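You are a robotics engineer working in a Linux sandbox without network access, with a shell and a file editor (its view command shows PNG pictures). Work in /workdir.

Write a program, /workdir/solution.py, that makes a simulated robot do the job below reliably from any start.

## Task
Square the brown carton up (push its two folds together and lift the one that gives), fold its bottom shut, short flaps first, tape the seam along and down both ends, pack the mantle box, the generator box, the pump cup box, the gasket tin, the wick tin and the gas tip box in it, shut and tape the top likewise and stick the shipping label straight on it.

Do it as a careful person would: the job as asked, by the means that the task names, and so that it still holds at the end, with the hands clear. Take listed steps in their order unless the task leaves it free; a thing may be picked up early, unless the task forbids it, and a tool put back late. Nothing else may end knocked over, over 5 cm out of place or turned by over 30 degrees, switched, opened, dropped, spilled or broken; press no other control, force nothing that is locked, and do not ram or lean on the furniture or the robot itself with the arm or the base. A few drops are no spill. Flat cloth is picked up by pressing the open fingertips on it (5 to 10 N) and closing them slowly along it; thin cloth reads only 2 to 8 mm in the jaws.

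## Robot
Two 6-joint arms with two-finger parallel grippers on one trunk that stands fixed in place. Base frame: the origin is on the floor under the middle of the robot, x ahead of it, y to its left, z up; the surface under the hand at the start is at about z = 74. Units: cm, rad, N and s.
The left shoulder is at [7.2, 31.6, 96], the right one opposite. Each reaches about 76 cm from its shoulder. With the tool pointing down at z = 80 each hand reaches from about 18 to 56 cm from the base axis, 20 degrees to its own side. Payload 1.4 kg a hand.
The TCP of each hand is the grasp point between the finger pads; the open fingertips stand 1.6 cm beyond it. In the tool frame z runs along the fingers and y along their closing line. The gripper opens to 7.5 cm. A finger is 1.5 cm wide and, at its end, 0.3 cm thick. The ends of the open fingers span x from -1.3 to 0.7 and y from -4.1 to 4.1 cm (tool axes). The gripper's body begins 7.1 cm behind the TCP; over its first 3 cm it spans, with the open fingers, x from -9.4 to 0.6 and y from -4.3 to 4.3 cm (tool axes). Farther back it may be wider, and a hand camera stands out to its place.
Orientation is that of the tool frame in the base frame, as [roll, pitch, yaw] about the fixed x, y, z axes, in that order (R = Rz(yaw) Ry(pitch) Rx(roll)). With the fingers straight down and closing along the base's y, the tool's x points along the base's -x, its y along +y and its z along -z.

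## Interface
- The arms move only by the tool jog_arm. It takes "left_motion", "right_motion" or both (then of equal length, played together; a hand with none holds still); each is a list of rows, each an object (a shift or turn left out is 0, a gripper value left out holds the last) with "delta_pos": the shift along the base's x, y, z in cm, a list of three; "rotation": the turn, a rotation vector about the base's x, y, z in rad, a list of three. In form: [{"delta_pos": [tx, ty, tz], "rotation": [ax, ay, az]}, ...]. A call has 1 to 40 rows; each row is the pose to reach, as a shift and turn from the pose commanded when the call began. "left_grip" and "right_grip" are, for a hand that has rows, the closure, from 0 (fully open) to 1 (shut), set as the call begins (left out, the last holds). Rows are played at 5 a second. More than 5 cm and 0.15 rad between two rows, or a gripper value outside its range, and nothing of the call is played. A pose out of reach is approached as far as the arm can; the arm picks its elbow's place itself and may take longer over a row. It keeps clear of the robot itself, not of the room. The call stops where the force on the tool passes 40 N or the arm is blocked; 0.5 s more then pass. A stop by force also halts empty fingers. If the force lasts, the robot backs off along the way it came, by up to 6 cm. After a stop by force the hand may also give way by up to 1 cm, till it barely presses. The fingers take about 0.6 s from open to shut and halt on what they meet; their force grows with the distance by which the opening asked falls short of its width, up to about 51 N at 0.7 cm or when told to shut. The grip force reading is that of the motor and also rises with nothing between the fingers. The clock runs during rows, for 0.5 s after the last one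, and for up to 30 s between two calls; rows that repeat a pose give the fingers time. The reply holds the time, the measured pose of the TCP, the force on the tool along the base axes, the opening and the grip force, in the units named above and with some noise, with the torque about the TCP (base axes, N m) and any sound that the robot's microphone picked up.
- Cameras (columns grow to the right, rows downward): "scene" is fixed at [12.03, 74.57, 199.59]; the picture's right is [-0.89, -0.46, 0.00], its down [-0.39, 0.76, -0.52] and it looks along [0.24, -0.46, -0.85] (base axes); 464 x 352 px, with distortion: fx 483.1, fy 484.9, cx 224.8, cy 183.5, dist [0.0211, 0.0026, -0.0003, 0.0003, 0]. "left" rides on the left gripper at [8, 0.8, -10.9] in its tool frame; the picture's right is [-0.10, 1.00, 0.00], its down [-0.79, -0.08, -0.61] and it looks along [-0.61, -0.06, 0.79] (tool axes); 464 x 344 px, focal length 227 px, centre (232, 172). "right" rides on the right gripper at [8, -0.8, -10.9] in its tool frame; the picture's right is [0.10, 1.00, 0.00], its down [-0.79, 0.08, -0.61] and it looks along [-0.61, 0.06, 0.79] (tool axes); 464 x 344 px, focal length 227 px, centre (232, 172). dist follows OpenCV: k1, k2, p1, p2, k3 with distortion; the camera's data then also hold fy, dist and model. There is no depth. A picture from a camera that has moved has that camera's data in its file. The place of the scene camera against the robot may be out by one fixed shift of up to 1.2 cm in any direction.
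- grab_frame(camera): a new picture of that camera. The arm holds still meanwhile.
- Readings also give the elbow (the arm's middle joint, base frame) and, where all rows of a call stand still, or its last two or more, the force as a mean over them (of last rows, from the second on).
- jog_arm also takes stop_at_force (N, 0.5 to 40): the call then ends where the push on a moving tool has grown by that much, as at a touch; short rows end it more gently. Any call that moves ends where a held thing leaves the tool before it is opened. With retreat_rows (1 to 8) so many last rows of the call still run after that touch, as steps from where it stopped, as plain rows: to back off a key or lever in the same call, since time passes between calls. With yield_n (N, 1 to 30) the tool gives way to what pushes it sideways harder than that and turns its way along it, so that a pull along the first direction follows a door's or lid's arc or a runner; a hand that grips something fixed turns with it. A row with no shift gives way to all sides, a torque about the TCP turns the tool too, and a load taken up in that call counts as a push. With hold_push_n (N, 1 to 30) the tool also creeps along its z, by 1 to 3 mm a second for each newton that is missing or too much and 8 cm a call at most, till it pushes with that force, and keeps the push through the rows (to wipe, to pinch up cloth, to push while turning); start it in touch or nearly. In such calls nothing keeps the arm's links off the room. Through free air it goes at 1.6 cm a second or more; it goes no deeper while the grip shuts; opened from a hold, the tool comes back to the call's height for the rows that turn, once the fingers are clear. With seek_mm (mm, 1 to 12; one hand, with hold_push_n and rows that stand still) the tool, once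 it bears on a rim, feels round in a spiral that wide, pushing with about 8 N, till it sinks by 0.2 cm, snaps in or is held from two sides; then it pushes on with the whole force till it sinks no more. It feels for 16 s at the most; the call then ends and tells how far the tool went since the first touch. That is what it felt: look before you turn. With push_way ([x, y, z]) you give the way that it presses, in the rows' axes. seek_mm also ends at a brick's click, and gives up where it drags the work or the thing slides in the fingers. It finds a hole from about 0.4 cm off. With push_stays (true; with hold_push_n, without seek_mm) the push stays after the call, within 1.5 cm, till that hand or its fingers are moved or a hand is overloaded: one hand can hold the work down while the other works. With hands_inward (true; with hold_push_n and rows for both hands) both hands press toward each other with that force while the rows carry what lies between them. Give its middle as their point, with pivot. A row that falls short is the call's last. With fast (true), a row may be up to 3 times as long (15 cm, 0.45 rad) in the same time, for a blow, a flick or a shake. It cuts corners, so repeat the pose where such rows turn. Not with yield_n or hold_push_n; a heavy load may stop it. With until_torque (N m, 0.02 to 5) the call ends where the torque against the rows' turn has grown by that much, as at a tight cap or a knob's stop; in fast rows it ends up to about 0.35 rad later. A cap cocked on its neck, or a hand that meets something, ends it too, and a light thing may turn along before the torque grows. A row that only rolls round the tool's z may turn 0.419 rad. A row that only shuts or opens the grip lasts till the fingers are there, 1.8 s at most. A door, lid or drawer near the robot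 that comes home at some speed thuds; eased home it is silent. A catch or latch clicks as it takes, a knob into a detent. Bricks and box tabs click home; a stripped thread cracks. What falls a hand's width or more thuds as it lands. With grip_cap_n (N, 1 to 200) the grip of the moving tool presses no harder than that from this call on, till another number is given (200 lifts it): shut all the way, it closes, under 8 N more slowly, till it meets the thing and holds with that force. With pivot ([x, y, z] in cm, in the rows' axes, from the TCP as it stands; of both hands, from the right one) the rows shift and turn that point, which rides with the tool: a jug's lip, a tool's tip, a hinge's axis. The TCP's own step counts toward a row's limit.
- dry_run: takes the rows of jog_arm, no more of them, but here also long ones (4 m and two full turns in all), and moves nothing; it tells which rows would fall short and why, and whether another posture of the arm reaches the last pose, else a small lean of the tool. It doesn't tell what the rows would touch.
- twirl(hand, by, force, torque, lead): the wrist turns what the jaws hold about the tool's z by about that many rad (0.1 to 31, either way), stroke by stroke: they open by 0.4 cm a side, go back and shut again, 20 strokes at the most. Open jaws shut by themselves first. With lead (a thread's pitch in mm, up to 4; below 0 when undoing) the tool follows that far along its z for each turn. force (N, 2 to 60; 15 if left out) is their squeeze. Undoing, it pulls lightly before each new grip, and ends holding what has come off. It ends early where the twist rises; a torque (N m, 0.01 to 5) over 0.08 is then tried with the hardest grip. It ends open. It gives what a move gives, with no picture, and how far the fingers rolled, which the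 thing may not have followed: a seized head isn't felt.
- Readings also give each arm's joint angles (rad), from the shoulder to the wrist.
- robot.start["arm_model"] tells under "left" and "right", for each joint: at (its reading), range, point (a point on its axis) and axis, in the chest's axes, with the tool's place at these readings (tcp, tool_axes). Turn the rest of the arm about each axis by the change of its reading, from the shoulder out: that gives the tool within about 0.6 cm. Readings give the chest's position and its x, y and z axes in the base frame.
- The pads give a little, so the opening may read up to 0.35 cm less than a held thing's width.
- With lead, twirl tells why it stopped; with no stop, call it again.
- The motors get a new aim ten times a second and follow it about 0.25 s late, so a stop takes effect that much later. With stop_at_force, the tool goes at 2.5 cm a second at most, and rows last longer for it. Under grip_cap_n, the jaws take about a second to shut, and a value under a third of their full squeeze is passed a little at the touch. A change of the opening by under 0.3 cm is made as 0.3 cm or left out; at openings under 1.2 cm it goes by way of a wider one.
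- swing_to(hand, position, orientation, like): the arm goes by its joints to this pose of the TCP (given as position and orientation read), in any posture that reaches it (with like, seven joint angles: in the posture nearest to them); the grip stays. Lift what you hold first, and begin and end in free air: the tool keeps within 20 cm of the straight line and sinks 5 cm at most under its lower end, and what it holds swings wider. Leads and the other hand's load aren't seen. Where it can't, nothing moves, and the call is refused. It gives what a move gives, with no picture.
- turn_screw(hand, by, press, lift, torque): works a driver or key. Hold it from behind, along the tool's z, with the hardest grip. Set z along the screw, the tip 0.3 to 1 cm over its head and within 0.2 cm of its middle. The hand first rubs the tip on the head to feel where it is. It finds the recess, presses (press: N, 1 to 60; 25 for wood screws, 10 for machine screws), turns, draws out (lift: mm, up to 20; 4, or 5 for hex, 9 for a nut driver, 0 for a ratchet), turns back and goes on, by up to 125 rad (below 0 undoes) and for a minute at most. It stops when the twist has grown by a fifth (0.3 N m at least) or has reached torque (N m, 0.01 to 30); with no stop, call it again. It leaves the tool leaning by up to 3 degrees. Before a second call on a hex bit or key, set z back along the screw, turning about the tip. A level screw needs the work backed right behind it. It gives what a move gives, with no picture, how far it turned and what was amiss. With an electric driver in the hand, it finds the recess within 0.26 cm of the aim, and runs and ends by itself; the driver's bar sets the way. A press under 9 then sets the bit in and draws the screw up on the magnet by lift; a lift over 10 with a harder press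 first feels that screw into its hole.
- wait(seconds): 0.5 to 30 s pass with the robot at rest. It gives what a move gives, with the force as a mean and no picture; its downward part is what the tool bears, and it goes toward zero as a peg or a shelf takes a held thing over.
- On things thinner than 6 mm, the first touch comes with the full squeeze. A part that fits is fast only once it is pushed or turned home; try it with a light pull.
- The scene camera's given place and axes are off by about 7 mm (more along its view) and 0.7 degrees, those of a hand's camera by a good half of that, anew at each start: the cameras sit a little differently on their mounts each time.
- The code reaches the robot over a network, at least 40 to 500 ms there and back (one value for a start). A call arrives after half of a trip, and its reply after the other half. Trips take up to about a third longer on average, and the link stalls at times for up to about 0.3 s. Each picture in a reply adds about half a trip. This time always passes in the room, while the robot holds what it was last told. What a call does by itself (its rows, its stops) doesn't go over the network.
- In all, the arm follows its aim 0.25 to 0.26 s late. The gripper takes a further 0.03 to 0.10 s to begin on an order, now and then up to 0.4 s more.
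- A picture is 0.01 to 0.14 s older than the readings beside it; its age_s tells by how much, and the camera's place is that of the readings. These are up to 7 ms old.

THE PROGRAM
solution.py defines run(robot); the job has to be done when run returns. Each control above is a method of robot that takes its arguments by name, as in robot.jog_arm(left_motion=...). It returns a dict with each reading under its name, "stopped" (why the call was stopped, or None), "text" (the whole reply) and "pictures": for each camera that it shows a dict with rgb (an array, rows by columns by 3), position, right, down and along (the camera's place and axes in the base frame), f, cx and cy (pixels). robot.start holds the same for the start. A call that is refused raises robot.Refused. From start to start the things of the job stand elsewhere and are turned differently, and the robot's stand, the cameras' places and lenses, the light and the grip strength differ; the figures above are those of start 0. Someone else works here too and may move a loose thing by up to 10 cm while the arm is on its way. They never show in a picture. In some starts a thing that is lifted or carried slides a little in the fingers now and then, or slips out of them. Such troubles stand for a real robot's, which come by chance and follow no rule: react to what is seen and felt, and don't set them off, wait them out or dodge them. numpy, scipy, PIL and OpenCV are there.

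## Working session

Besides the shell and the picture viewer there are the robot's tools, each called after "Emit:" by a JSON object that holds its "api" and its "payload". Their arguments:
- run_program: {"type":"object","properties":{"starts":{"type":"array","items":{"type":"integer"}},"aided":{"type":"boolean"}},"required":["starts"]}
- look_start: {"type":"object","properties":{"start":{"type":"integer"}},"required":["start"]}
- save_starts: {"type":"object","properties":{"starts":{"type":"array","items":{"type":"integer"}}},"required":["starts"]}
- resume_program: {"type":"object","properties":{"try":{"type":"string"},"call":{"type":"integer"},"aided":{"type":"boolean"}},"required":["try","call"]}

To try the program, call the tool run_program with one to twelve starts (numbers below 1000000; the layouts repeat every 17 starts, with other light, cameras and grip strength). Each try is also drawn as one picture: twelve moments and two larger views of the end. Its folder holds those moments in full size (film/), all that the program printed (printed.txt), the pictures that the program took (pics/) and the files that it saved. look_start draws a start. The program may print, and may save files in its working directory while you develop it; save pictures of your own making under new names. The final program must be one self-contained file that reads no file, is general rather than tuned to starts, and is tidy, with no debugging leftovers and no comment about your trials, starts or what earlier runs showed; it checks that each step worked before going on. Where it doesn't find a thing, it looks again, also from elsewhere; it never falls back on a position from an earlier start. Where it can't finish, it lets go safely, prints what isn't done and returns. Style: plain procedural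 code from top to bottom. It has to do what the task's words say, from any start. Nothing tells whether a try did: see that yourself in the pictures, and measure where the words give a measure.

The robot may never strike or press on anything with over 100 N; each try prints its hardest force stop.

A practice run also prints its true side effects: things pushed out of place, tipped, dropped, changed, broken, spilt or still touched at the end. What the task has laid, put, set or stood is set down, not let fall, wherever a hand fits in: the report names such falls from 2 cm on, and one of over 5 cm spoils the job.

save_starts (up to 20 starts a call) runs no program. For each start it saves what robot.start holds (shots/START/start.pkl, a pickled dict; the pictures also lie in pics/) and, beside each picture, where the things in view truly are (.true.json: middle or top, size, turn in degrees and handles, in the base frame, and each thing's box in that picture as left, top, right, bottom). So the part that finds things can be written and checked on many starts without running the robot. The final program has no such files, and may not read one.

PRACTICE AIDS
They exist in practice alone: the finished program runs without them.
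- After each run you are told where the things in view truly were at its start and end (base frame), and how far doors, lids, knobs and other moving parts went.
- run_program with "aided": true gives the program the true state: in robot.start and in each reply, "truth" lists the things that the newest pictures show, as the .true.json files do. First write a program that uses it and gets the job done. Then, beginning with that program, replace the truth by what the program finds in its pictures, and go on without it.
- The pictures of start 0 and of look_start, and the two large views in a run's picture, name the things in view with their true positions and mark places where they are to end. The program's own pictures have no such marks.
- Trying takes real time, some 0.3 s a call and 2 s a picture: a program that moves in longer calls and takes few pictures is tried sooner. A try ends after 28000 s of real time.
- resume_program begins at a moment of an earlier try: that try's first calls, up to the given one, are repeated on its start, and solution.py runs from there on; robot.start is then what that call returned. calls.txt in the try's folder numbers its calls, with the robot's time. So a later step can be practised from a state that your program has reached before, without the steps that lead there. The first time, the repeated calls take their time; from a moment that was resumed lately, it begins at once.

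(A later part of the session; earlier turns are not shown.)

```bash
cd /workdir; cat p/p6*.py p/p7*.py p/pz*.py
```

```text
# ---------------------------------------------------------------- looking round

SURVEY = np.array([[0.89, -0.22, 1.59, 1.32, 2.13, -0.49], [0.68, -0.19, 1.93, 1.4, 2.36, -1.0],
                   [1.0, -0.06, 2.47, 1.24, 2.45, -0.47], [0.62, 0.11, 2.37, -0.23, 2.34, -1.66],
                   [0.08, 0.66, 0.88, 1.41, 1.03, -0.98], [0.34, 0.55, 0.97, 1.18, 1.64, 0.56],
                   [0.08, 0.74, 0.95, 1.42, 0.82, 1.33], [-0.22, 0.34, 1.34, 1.13, 1.52, 1.49],
                   [0.08, 0.56, 1.49, 0.59, 0.85, 1.43], [0.06, -0.27, 2.52, 0.27, 1.02, 1.28],
                   [-0.53, -0.58, 2.1, 1.18, 0.96, 0.71], [-0.38, -0.31, 1.56, 1.35, 1.28, 0.3]])
known = {}                        # where things were seen last, or are expected: x, y, heading and more


def survey():
    views = []
    for q in SURVEY:
        swing({hand: [forward(hand, q)[:2]] for hand in SIDE}, jaws=dict.fromkeys(SIDE, OPEN), hold=3)
        views += [look(hand) for hand in SIDE]
    calibrate(views)
    balance(views)
    take_stock(views)


def take_stock(views):
    def note(name, found):
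        known[name] = found[0]

    coloured = [name for name in ORDER if ORDER[name][0] in HUES]
    for name in coloured:
        note(name, find_item(name, views, GRID[..., 1] > 0))
    middle = np.median([known[name] for name in coloured], axis=0)
    note('order board', find_board(ORDER_BOARD, views, within(middle, 9), range(0, 180, 4)))
    for name in ORDER.keys() - coloured:
        note(name, find_item(name, views, inside(ORDER_BOARD, known['order board'])))
    note('gun', find_gun(views, GRID[..., 1] < 0))
    note('label', find_label(views, within(known['gun'][:2] - (14, 10), 16)))
    note('tool board', find_board(TOOL_BOARD, views, within(known['label'][:2] + (0.5, 8.5), 4), known['label'][2] + np.arange(-6, 7, 2)))
    known['sheet'] = sheet_foot(views)
    known['table edge'] = known['tool board'][0] - 19.5
    note('flat', find_flat(views, room_map() > 0))


def room_map():
    """How far each cell between the boards is from them."""
    between_boards = (GRID[..., 1] > known['tool board'][1]) & (GRID[..., 1] < known['order board'][1])
    free = between_boards & ~inside(ORDER_BOARD, known['order board']) & ~inside(TOOL_BOARD, known['tool board'])
    return CELL * (cv2.distanceTransform(free.astype(np.uint8), cv2.DIST_L2, 5) - cv2.distanceTransform(1 - free.astype(np.uint8), cv2.DIST_L2, 5))


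def free_place(outline, wish, room=1.5):
    """The place beside the wished one where an outline has so much room between the boards, or the most."""
    rim = np.vstack([np.linspace(a, b, 40) for a, b in zip(outline, np.roll(outline, 1, 0))]) @ turn(Z, wish[2]).T
    shifts = np.arange(-20, 20, 0.25)
    cells = (rim[:, :2] + wish[:2] + shifts[:, None, None] * Y[:2] - GRID[0, 0, :2]) / CELL
    rooms = sample(room_map(), cells[..., ::-1]).min(1)
    return wish + shifts[np.argmax(np.minimum(rooms, room) - 0.01 * np.abs(shifts))] * Y


def frame(place, z=0):
    """Middle, forward axis and left axis of something that lies level."""
    return vec(place[0], place[1], z), direction(place[2]), direction(place[2] + 90)


# ---------------------------------------------------------------- squaring the carton

def see_flat():
    for offset in (vec(-14, 19, 33), vec(-20, 14, 38), vec(-8, 22, 30)):
        views = watch(frame(known['flat'], TABLE)[0], offset=offset)
        place, score = fit(placed(FLAT_CARTON), known['flat'], [1.5, 1.5, 4], views, 'tan')
        if score < 0.33:
            place, score = find_flat(views, room_map() > 0)
        if score > 0.33:
            known['flat'] = vec(place[0], place[1], wrapped(place[2]))
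            return known['flat']
    raise Trouble('the flat carton is not to be seen')


def drag_flat(start, goal):
    """Press a finger of each hand on the flat carton and slide it."""
    def press(place, up=0, force=0):
        def waypoint(hand):
            p = frame(place, 75 + up)[0] + turn(Z, place[2] - (start[2] + goal[2]) / 2) @ vec(0, 13 * SIDE[hand], 0)
            return leaning(hand, p, tool(tilted(outward(hand, p), 10), -X), -force * Z)
        return waypoint
    swing({hand: [press(start, 5)(hand)] for hand in SIDE}, jaws=dict.fromkeys(SIDE, 0))
    both(press(start, 1.2), step=1)
    both(press(start), press(start, 0, 7), step=0.4)
    both(*[press(place, 0, 7) for place in np.linspace(start, goal, 5)], step=0.9, hold=2)
    both(press(goal), press(goal, 6), step=1.5)


def lay_out():
    """Bring the flat carton to where both hands can work on it."""
    for _ in range(5):
        place = see_flat()
        goal = free_place(FLAT, vec(min(51, known['sheet'] - 13.3), place[1], 0))
        if abs(place[0] - goal[0]) < 1.5 and abs(place[1] - goal[1]) < 2 and abs(place[2]) < 5:
            return
        drag_flat(place, goal)
        known['flat'] = goal
    raise Trouble('the flat carton does not slide into place')


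def on_flap(ahead, left, pitch):
    """Axes for jaws that take the flat carton's near flap by its faces."""
    return tool(tilted(ahead, 90 - pitch) * cos(12) + left * sin(12), -left)


def hook_flap():
    """Get a finger of the right hand under the upper layer's long flap while the left holds the carton, and grip it."""
    for _ in range(4):
        middle, ahead, left = frame(known['flat'], TABLE)
        R = on_flap(ahead, left, 33)

        def finger(along, up, force=ZERO, R=R, opening=OPEN):
            return tipped(middle - 6.5 * left + along * ahead + up * Z + (opening / 2 + 0.3) * R[:, 1] * np.sign(R[2, 1]), R, force)

        def pin(aside, up, force=0):
            return leaning('left', middle + (aside - 0.5) * left + 2.5 * ahead + up * Z, tool(0.45 * ahead - 0.9 * left - Z, -ahead), -force * Z)

        swing({'left': [pin(12, 10)], 'right': [finger(-13, 9)]}, jaws={'left': 0, 'right': OPEN})
        move({'left': [pin(0, 3)], 'right': [finger(-14, 2.5)]}, step=1.5)
        move({'left': [pin(0, 0.8), pin(0, 0.8, 12)], 'right': [finger(-14, 0.5), finger(-14, -0.9)]}, step=0.35, hold=1)
        floor = pose('right')[0][2] - finger(0, 0)[0][2]
        go('right', finger(-14, floor), finger(-11, floor), step=0.4)
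        edge = (pose('right')[0] - finger(0, 0)[0]) @ ahead
        go('right', finger(edge + 0.1, floor + 1.4, ahead + Z), finger(edge + 3, floor + 0.9, 4 * ahead + Z), step=0.4)
        depth = (pose('right')[0] - finger(0, 0)[0]) @ ahead
        go('right', finger(depth, floor + 0.7), step=0.4)
        go('left', pin(0, 0.8), pin(0, 4), pin(12, 10), step=2)
        go('right', finger(depth + 1.2, floor + 7.5, R=on_flap(ahead, left, 29), opening=0.4), jaws=0, step=1, hold=4)
        if 0.12 < width('right') < 0.45:
            return
        go('right', finger(depth, floor + 1.5), finger(-14.5, 1.5), finger(-14, 9), jaws=OPEN, step=0.8)
        lay_out()
    raise Trouble('the flap of the flat carton cannot be gripped')


def square_up():
    """Press the two folds toward each other and raise the upper layer, on past square because the card springs back."""
    _, ahead, left = frame(known['flat'])
    far = level(pose('right')[0]) + TABLE * Z + 24.7 * left + 23.5 * ahead            # where the left fold meets the table
    shift = far[1] - free_place(rectangle(25, 22), vec(far[0] - 12.5, min(far[1], 8) - 11, 0))[1] - 11

    def opened(angle, push=0, gap=0, up=0):
        pitch, bend = np.interp(angle, [15, 75], [24, 0]), np.interp(angle, [30, 75, 100, 130], [0, 12, 10, 13])
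        along, normal = np.array([ahead, Z]) @ turn(left, pitch).T
        fold = far - 12.9 * along - np.interp(angle, [30, 90], [0, shift]) * left + CARD * normal
        held = fold - (15 * cos(angle) + 9.5) * left - 12 * along + (15 * sin(angle) + 0.4 + 7 * sin(bend)) * normal
        stop = fold - 2 * along
        force = push * unit(held - stop + np.interp(angle, [0, 40], [4, 0]) * normal)
        R = tool(0.4 * ahead - np.interp(angle, [40, 100], [0.05, 0.8]) * left - Z, -ahead)
        tip = stop + (0.6 + gap) * left + R[:, 2] * min(stop[2] - 74.5, 3) / -R[2, 2]
        twist = turn(ahead, np.interp(angle, [2, 15, 40, 65], [0, 6, 6, 0]))
        return {'left': tipped(tip + up * Z, R, force),
                'right': (held, twist @ on_flap(ahead, left, pitch + bend), -force - np.interp(angle, [70, 100], [0, 7]) * Z)}.get

    swing({'left': [opened(2, gap=3.5, up=7)('left')], 'right': [opened(2)('right')]})
    go('left', opened(2, gap=3)('left'), step=1.5)
    go('left', opened(2)('left'), step=0.6)
    both(opened(2, 6), step=0.6)
    both(*[opened(angle, push) for angle, push in ((15, 7), (30, 8), (50, 8), (65, 7), (80, 6), (100, 4))], step=0.7, hold=2)
    both(opened(100, gap=5, up=4), opened(110, gap=12, up=10), opened(128, gap=17, up=18), step=1, hold=2)
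    go('right', opened(110)('right'), opened(90)('right')[:2], step=1.2)
    if width('right') < 0.12:
        raise Trouble('the carton slipped from the fingers')


def stand_up():
    """Hang the squared carton from its flap, turn it lengthwise and set it down bottom up."""
    def held(pitch, yaw):
        return turn(Z, -yaw) @ turn(Y, pitch) @ on_flap(X, Y, 0)

    known['carton'], known['rim'] = np.r_[folding_place(), 0, 0, 0, 0, -5], BOTTOM_UP
    middle, ahead, left = frame(known['carton'], 99.2)
    p, end, R = aim['right'][0], middle + ahead - 8.4 * left, held(96, 90 - known['carton'][2])
    go('right', (p + 7 * Z, held(25, 0)), (vec(39, p[1], 106), held(60, 0)), (vec(35, p[1] - 3, 105), held(76, 35)),
       (vec(38, end[1], 105), R), (end + 3 * Z, lean('right', end + 3 * Z, R, 0.04)), step=1.5, angle=0.07)
    go('right', (end, R), step=0.5, hold=2)
    grip('right', 3)
    go('right', (end + vec(-3, 0, 6), turn(Y, -10) @ R))
    see_carton((2, 2, 4, 10, 4, 4, 4, 6))


# ---------------------------------------------------------------- folding the flaps

FAR, NEAR, LEFT, RIGHT = range(4)
BOTTOM_UP, UPRIGHT = 91.65, 84.3          # height of the upper creases


def see_carton(spread=(1.2, 1.2, 4, 1, 6, 6, 6, 6), hands=SIDE, otherwise=None):
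    """Look where the standing carton is and how its flaps stand. It may also be as given otherwise."""
    model, starts = open_carton(known['rim']), [known['carton']] + ([] if otherwise is None else [otherwise])
    views = []
    for offset in (vec(-15, 24, 26), vec(-22, 20, 32), vec(-6, 27, 28)):
        views += watch(frame(known['carton'], known['rim'])[0], hands, offset)
        place, score = best_fit(model, starts, spread, views, 'tan', 24)
        if score < 0.17:
            shifts = [np.r_[x, y, np.zeros(6)] for x in (-7, 0, 7) for y in (-7, 0, 7)]
            place = best_fit(model, [starts[0] + shift for shift in shifts], np.maximum(spread, (3, 3, 10, 0, 0, 0, 0, 0)), views, 'tan', 24)[0]
            place, score = fit(model, place, spread, views, 'tan', 24)
        if score > 0.17:
            known['carton'] = place
            return place
    raise Trouble('the carton is not to be seen')


def taping_place():
    return free_place(rectangle(25, 17), vec(41.5, -6, 6), 1)


def folding_place():
    """Like the place for taping, but with the near wall on the table."""
    ahead = max(0, known['table edge'] - 30)
    return free_place(rectangle(25, 17), vec(41.5 + ahead, -6 + ahead, 6), 1)


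def off_place(place):
    """Whether the carton stands too far from a place."""
    return (np.abs(known['carton'][:3] - place) > (1.8, 2, 6)).any()


def hinge(side, place=None):
    """The middle of a flap's crease, and the outward normal of the wall under it."""
    place = known['carton'] if place is None else place
    middle, ahead, left = frame(place, known['rim'])
    across, sign = direction(place[2] + 90 + place[3]), 1 if side in (FAR, LEFT) else -1
    if side in (FAR, NEAR):
        return middle + sign * (HALF_LENGTH + CARD / 2) * ahead - CARD * Z, sign * cross(across, Z)
    return middle + sign * (HALF_WIDTH + CARD / 2) * across, sign * left


def on_arc(side, angle, radius, off=0):
    """A point on a flap that is folded by the angle, or so far off its outer face."""
    crease, out = hinge(side)
    return crease + radius * (Z * cos(angle) - out * sin(angle)) + off * (out * cos(angle) + Z * sin(angle))


def lead(sides, places):
    """Take the carton by upright flaps, one for each hand, and lead it through the places."""
    def edge(hand, place, up=0):
        crease, out = hinge(sides[hand], place)
        along = cross(out, Z) * (1 if sides[hand] == LEFT else -1)
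        back = 3 if sides[hand] == NEAR else 0
        return crease + (6.4 + up) * Z - (back + 0.5 * up) * along, tool(tilted(along, 20 + 3 * back), -along)

    start = known['carton']
    swing({hand: [edge(hand, start, 6) if hand in sides else parked(hand)] for hand in SIDE}, jaws=dict.fromkeys(sides, 5))
    move({hand: [edge(hand, start)] for hand in sides}, step=0.8)
    move({hand: [edge(hand, start)] for hand in sides}, jaws=dict.fromkeys(sides, 0), hold=4, grip_cap_n=200)
    if all(width(hand) > 0.12 for hand in sides):
        move({hand: [edge(hand, place, 0.3) for place in places] for hand in sides}, step=0.7, angle=0.04, hold=2)
        known['carton'] = np.r_[places[-1], start[4:]]
    move({hand: [edge(hand, known['carton'])] for hand in sides}, jaws=dict.fromkeys(sides, 3), hold=3)
    move({hand: [edge(hand, known['carton'], 6)] for hand in sides})
    see_carton((1.2, 1.2, 4, 2 * len(sides) - 1, 4, 4, 5, 5), otherwise=start)


def carry_to(place):
    lead({'left': LEFT} if known['carton'][1] + place[1] > -4 else {'right': RIGHT}, [np.r_[place, known['carton'][3]]])


def true_up():
    """Work the walls to and fro till they stay square."""
    for _ in range(4):
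        if abs(known['carton'][3]) < 4:
            return
        past = -13 * np.sign(known['carton'][3])
        lead({'left': NEAR, 'right': RIGHT}, [np.r_[folding_place(), shear] for shear in (past, 0)])
    raise Trouble('the carton does not stay square')


def brace(hand, side, gap=0, up=0, force=0, place=None):
    """Fingertips against a wall, just under its crease."""
    crease, out = hinge(side, place)
    own = direction(heading(out) + 90) * np.sign(direction(heading(out) + 90)[1]) * SIDE[hand]
    if side == FAR:
        R, p = tool(0.25 * out - 0.75 * own - Z, own), crease + (0.9 + gap) * out + (up - 3) * Z
    elif side == NEAR:
        R, p = tool(-1.1 * out - 0.2 * own - Z, own), crease + (0.4 + gap) * out + (up - 1) * Z
    else:
        R, p = tool(-(1.5 if known['rim'] == BOTTOM_UP else 1.2) * out - Z, -Z), crease + (0.4 + gap) * out + (up - 1) * Z
    return leaning(hand, p + 0.4 * up * SIDE[hand] * Y, R, -force * out)


def fold_far_flap():
    """The left hand bears on the flap's edge and then on its face, while the right backs the near wall."""
    _, ahead, left = frame(known['carton'])

    def finger(angle, up=0, share=1):
        z = unit(np.interp(angle, [0, 40, 90], [0.95, 0.9, 0.35]) * ahead - 0.45 * left - Z)
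        R, force = tool(z, left), -share * np.interp(angle, [0, 10, 30, 60, 90, 110], [7, 8, 6, 5, 6, 8]) * Z
        if angle <= 40:
            return on_arc(FAR, angle, FLAP) + z + 0.4 * R[:, 1] * np.sign(R[2, 1]) + up * Z, R, force
        return leaning('left', on_arc(FAR, angle, 5, 0.4) + up * Z, R, force)

    swing({'right': [brace('right', NEAR, 3, 11)], 'left': [finger(0, 5, 0)]}, jaws=dict.fromkeys(SIDE, 0))
    move({'right': [brace('right', NEAR, 2.5), brace('right', NEAR)], 'left': [finger(0, 4, 0), finger(0, 3, 0)]}, step=1.3)
    go('left', finger(0, 0, 0), *[finger(angle) for angle in range(0, 121, 10)], step=0.6, hold=2)
    move({'left': [finger(100, 0, 0.4), finger(90, 0, 0), finger(80, 4, 0), finger(60, 9, 0)],
          'right': [brace('right', NEAR, gap, up) for gap, up in ((1, 0), (2, 0), (4, 5), (4, 11))]}, step=1.5)


def fold_flap(side):
    """One hand pushes the flap over while the other backs the opposite wall."""
    long = side != NEAR
    hand, other = ('left', 'right') if side == LEFT else ('right', 'left')
    out, opposite = hinge(side)[1], side ^ 1

    def finger(angle, gap=0, share=1.0):
        R = tool(tilted(-out, np.interp(angle, [40, 90, 125], [50, 35, 15])) + 0.35 * long * X, out)
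        force = np.interp(angle, [0, 15, 30, 60, 90], [0, 6.5, 6, 2.5, 0]) * out + np.interp(angle, [0, 15, 50, 90, 110], [0, 3, 3.5, 4, 4.5]) * Z
        return tipped(on_arc(side, angle, np.interp(angle, [20, 70], [4.7 if long else 6, 5.2]), 0.5 + gap), R, -share * (1.5 if long else 1) * force)

    def over(p, R, _):
        p = level(p) + (known['rim'] + 11.5) * Z
        return p, lean(hand, p, R)

    angles = np.linspace(0, 102 if long else 90, 13)
    swing({hand: [over(*finger(0, 4))], other: [brace(other, opposite, 2.5, 11)]}, jaws={hand: 0 if long else 5.2, other: 6 if long else 0})
    move({hand: [finger(0, 3)], other: [brace(other, opposite, 2.5)]}, step=2)
    move({hand: [finger(angle) for angle in angles],
          other: [brace(other, opposite, np.interp(angle, [75, 102], [0, 2]), 0, -0.6 * finger(angle)[2] @ out) for angle in angles]}, step=0.6, hold=2)
    move({hand: [finger(75, 0, 0), finger(50, 2, 0), over(*finger(20, 3))],
          other: [brace(other, opposite, 2.5, up) for up in (0, 2, 11)]}, step=1.5)


def crease_flap(side):
    """Pinch a folded short flap against its own wall, so that it springs back no higher than level."""
    crease, out = hinge(side)
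    left = frame(known['carton'])[2]

    def jaws(depth, inward, force=0):
        return leaning('right', crease - 3.6 * left - inward * out - depth * Z, tool(-Z - 0.06 * left, -left), -force * Z)

    swing({'right': [jaws(-11, 1.3)], 'left': [parked('left')]}, jaws={'right': 5.2})
    go('right', jaws(-5, 1.3))
    for depth, inward, opening in ((-1.2, 1.3, 5.2), (-1.2, 1.1, 6.4), (2.4, 1.1, 6.4), (2.4, 1.1, 4.4), (4.9, 1.2, 4.4), (4.9, 0.8, 2)):
        go('right', jaws(depth, inward, 2.5), jaws=opening, step=0.6, hold=2)
    go('right', jaws(2, 1.3), jaws(-3, 1.3), jaws=4.6, step=0.7)
    go('right', jaws(-11, 1.3))


def fold_flaps():
    """Short flaps first. Each step is chosen from how the flaps are seen to stand."""
    for _ in range(16):
        angles = known['carton'][4:]
        untouched = max(angles[LEFT], angles[RIGHT]) < 20
        wanted = folding_place() if min(angles[FAR], angles[NEAR]) < 79 else taping_place()
        if untouched and off_place(wanted):
            carry_to(wanted)
            continue
        for side, least, expected, work in ((FAR, 40, 70, lambda _: fold_far_flap()), (NEAR, 35, 50, fold_flap),
                                            (NEAR, 79 * untouched, 88, crease_flap), (FAR, 79 * untouched, 88, crease_flap),
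                                            (LEFT, 38, 50, fold_flap), (RIGHT, 38, 50, fold_flap)):
            if angles[side] < least:
                work(side)
                before, angles[side] = known['carton'].copy(), expected
                see_carton((1.5, 1.5, 5, 2, *np.where(np.arange(4) == side, 10, 3)), otherwise=before)
                break
        else:
            return
    raise Trouble('the flaps do not fold')


STEPS = [survey, lay_out, hook_flap, square_up, stand_up, true_up, fold_flaps]
```

```bash
cd /workdir; cat dev.py extra.py build.py lg.sh fk.sh rows.py; cat fake_extra.py
```

```text
# ================= development harness =================
import pickle, base64, traceback, time
np.set_printoptions(precision=2, suppress=True, linewidth=170)
DEV = {'n': 0, 'log': [], 'looks': [], 'truth': {}, 'fake': False, 'stage': ''}
STATE = ['joint_error', 'base_error', 'mount_error', 'white', 'command', 'aim', 'lag', 'bias', 'load', 'borne', 'known']
def fm(v, d=1): return '[' + ' '.join('%.*f' % (d, x) for x in np.ravel(v)) + ']'
class Proxy:
    def __init__(s, robot): s.r = robot; s.start = robot.start; s.Refused = getattr(robot, 'Refused', Exception)
    def jog_arm(s, **a):
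        r = s.r.jog_arm(**a); DEV['n'] += 1
        now = dict(command, **{h: (command[h][0] + a[h + '_motion'][-1]['delta_pos'], rotation(a[h + '_motion'][-1]['rotation']) @ command[h][1]) for h in SIDE if h + '_motion' in a})
        DEV['log'].append((DEV['n'], DEV['stage'], {k: v for k, v in r.items() if k not in ('pictures', 'arm_model', 'truth')}, now, dict(aim), [h for h in SIDE if h + '_motion' in a], dict(load), dict(borne)))
        x = ' | '.join(l[:150] for l in r['text'].split('\n') if l and not l.startswith(('clock', 'left_', 'right_', 'chest', 'stopped')) and 'joints allow' not in l and 'stops so far' not in l)
        if r['stopped'] or x: log('!', (r['stopped'] or '')[:110], x)
        return r
    def wait(s, **a):
        DEV['n'] += 1; return s.r.wait(**a)
    def grab_frame(s, camera):
        r = s.r.grab_frame(camera=camera); DEV['n'] += 1
        T = {o['name']: o for o in r.get('truth') or []}
        if DEV.get('tn') != DEV['n'] - 1: DEV['truth'] = {}
        DEV['tn'] = DEV['n']; DEV['truth'].update(T)
        if not DEV['fake']:
            DEV['looks'].append(dict(n=DEV['n'], stage=DEV['stage'], hand=camera, png=cv2.imencode('.png', r['pictures'][camera]['rgb'])[1], cam={k: v for k, v in r['pictures'][camera].items() if k != 'rgb'}, truth=T,
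                                     w=width(camera) if camera in SIDE else 0))
        return r
LOG = []
def log(*a): LOG.append('%d ' % DEV['n'] + ' '.join(map(str, a)))
exec(EXTRA)
def run(robot):
    link.update(robot=Proxy(robot), reply=robot.start)
    for hand in SIDE: restart(hand)
    steps = [s if callable(s) else s[1] for s in STEPS]; names = []
    for f in steps: names.append(f.__name__ + ('2' if f.__name__ in names else ''))
    k = 0; states = {}; g = globals()
    if BLOB:
        st = pickle.loads(base64.b64decode(BLOB)); k = names.index(st['stage']) + 1; DEV['n'] = st['n']
        for a in STATE: g[a].update(st[a])
        if DEV['fake']: link['reply'] = dict(link['reply'], **st['reply'])
    try:
        for f, name in list(zip(steps, names))[k:]:
            DEV['stage'] = name; log('--', name); f()
            states[name] = pickle.loads(pickle.dumps(dict({a: g[a] for a in STATE}, stage=name, n=DEV['n'], reply={k: v for k, v in link['reply'].items() if k not in ('pictures', 'arm_model', 'truth')})))
            if name == STOP: break
        print('DONE', DEV['n'], link['reply']['clock']); log('DONE')
    except Exception as e:
        log('FAILED', repr(e)[:100]); print('FAILED', DEV['stage'], DEV['n'], repr(e)[:200], ' < '.join('%s:%d' % (f.name, f.lineno) for f in traceback.extract_tb(e.__traceback__)[:0:-1][:5]))
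    if not DEV['fake']:
        open('log.txt', 'w').write('\n'.join(LOG) + '\n'); pickle.dump(states, open('states.pkl', 'wb')); pickle.dump({k: DEV[k] for k in ('log', 'looks')}, open('dev.pkl', 'wb'))
def wrap(name, after, before=None):
    g = globals(); f = g[name]
    def w(*a, **k):
        if before: before(*a, **k)
        r = f(*a, **k); after(r, *a, **k); return r
    w.__name__ = name; g[name] = w
    for i, s in enumerate(STEPS):
        if s is f: STEPS[i] = w
def true_carton(T=None):
    T = DEV['truth'] if T is None else T; up = known.get('rim', 92) < 88; end = 'top' if up else 'bottom'
    now = lambda n: T.get('brown carton ' + n, {}).get('now', np.nan)
    t = now('left wall'); t = 180 - now('back wall') if np.isnan(t) else t; sh = (t - 90) * (-1 if up else 1)
    fl = [now('%s %s flap' % (k, end)) for k in (('left', 'right') if up else ('right', 'left')) + ('front', 'back')]
    if 'brown carton' not in T: return np.r_[np.nan, np.nan, np.nan, sh, fl], np.nan
    o = T['brown carton']; yaw = wrapped(o['yaw'], 180); c = np.array(o['centre']) - 7.67 * direction(yaw + 90 + np.nan_to_num(sh))
    return np.r_[c[:2], yaw, sh, fl], c[2]
SC = [0]
wrap('fit', lambda r, *a, **k: SC.__setitem__(0, r[1]))
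def _flat(r):
    o = DEV['truth'].get('brown carton inside'); log('flat', fm(r), '%.2f' % SC[0], 'true', o and fm(np.r_[(o['top'] + turn(Z, o['yaw']) @ vec(7.5, 4.45, 0))[:2], o['yaw'] + 90]))
wrap('see_flat', _flat)
def _carton(r, *a, **k):
    t, z = true_carton(); log('carton', fm(r[:2]), fm(r[2:], 0), '%.2f' % SC[0], 'true', fm(t[:2]), fm(t[2:], 0), 'z%.1f' % z)
wrap('see_carton', _carton)
def PEEK(tag=''):
    peek(tag)
def peek(tag=''):
    link['robot'].grab_frame(camera='scene'); t, z = true_carton(); log('peek', tag, fm(t[:2]), fm(t[2:], 0), 'z%.1f' % z, 'w%.2f' % width('right'))
for n in ('fold_far_flap', 'fold_flap', 'crease_flap', 'lead'): wrap(n, lambda r, *a: None, lambda *a, n=n: log('>', n, a[0] if a else ''))
"""python3 build.py [final | run_folder last_stage_done] [stop_stage] -> solution.py"""
import sys,pickle,base64,os,glob,py_compile
src=''.join(open(f).read() for f in sorted(glob.glob('p/p*.py'))); a=sys.argv[1:]; blob=None
if a!=['final']:
    if a and a[0].startswith('runs'):
        st=pickle.load(open(a[0]+'/states.pkl','rb'))[a[1]]; a=a[2:]
        blob=base64.b64encode(pickle.dumps(st)).decode(); print('resume call',st['n'])
    src+='\nBLOB=%r\nSTOP=%r\nEXTRA=%r\n'%(blob,a[0] if a else None,open('extra.py').read())+open('dev.py').read()
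open('solution.py','w').write(src); py_compile.compile('solution.py',doraise=True)
#!/bin/bash
# lg.sh RUN [grep pattern]: logs of a run
for d in $(ls -d runs/$1_start* | sort -t t -k3 -n); do echo "== $d"; grep -E "${2:-.}" $d/log.txt | grep -v -E '^[0-9]+ -- ' | cut -c1-${3:-170}; done
#!/bin/bash
st=$1; shift; L=(${@:-0 1 2 3 4 5 6 7 8 9 10 11 12 13 14 15 16}); n=$(( (${#L[@]}+1)/2 ))
export OMP_NUM_THREADS=1 OPENBLAS_NUM_THREADS=1; : > v/b.txt
python3 fake.py $st ${L[@]:0:$n} > v/a.txt 2>&1 & [ ${#L[@]} -gt 1 ] && python3 fake.py $st ${L[@]:$n} > v/b.txt 2>&1; wait; cat v/a.txt v/b.txt
"""rows.py RUN first last [l|r]: true pose, error against the aim and effort after each call"""
from off import *
import sys
exec(source()); g=globals(); run=sys.argv[1]; restore(g,run,keys=KEYS)
for n,st,r,cmd,a,H,*ld in pickle.load(open(run+'/dev.pkl','rb'))['log']:
    if int(sys.argv[2])<=n<=int(sys.argv[3]):
        link['reply']=r; command.update(cmd); o=[]
        if ld: load.update(ld[0]); borne.update(ld[1])
        for h in H:
            if len(sys.argv)>4 and h[0]!=sys.argv[4]: continue
            p,R=pose(h); o.append('%s%s e%s a%s F%s/%s w%.2f'%(h[0],fm(p),fm(p-a[h][0]),fm(np.degrees(between(a[h][1],R)),0),fm(effort(h),0),fm(a[h][2],0),width(h)))
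        if o: print(n,'%.0fs'%r['clock'],*o,(r['stopped'] or '')[:30])
def PEEK(*a): pass
_see=see_carton
def see_carton(*a,**k):
    r=_see(*a,**k)
    if DEV['stage']=='stand_up': r[3]=-10
    return r
```

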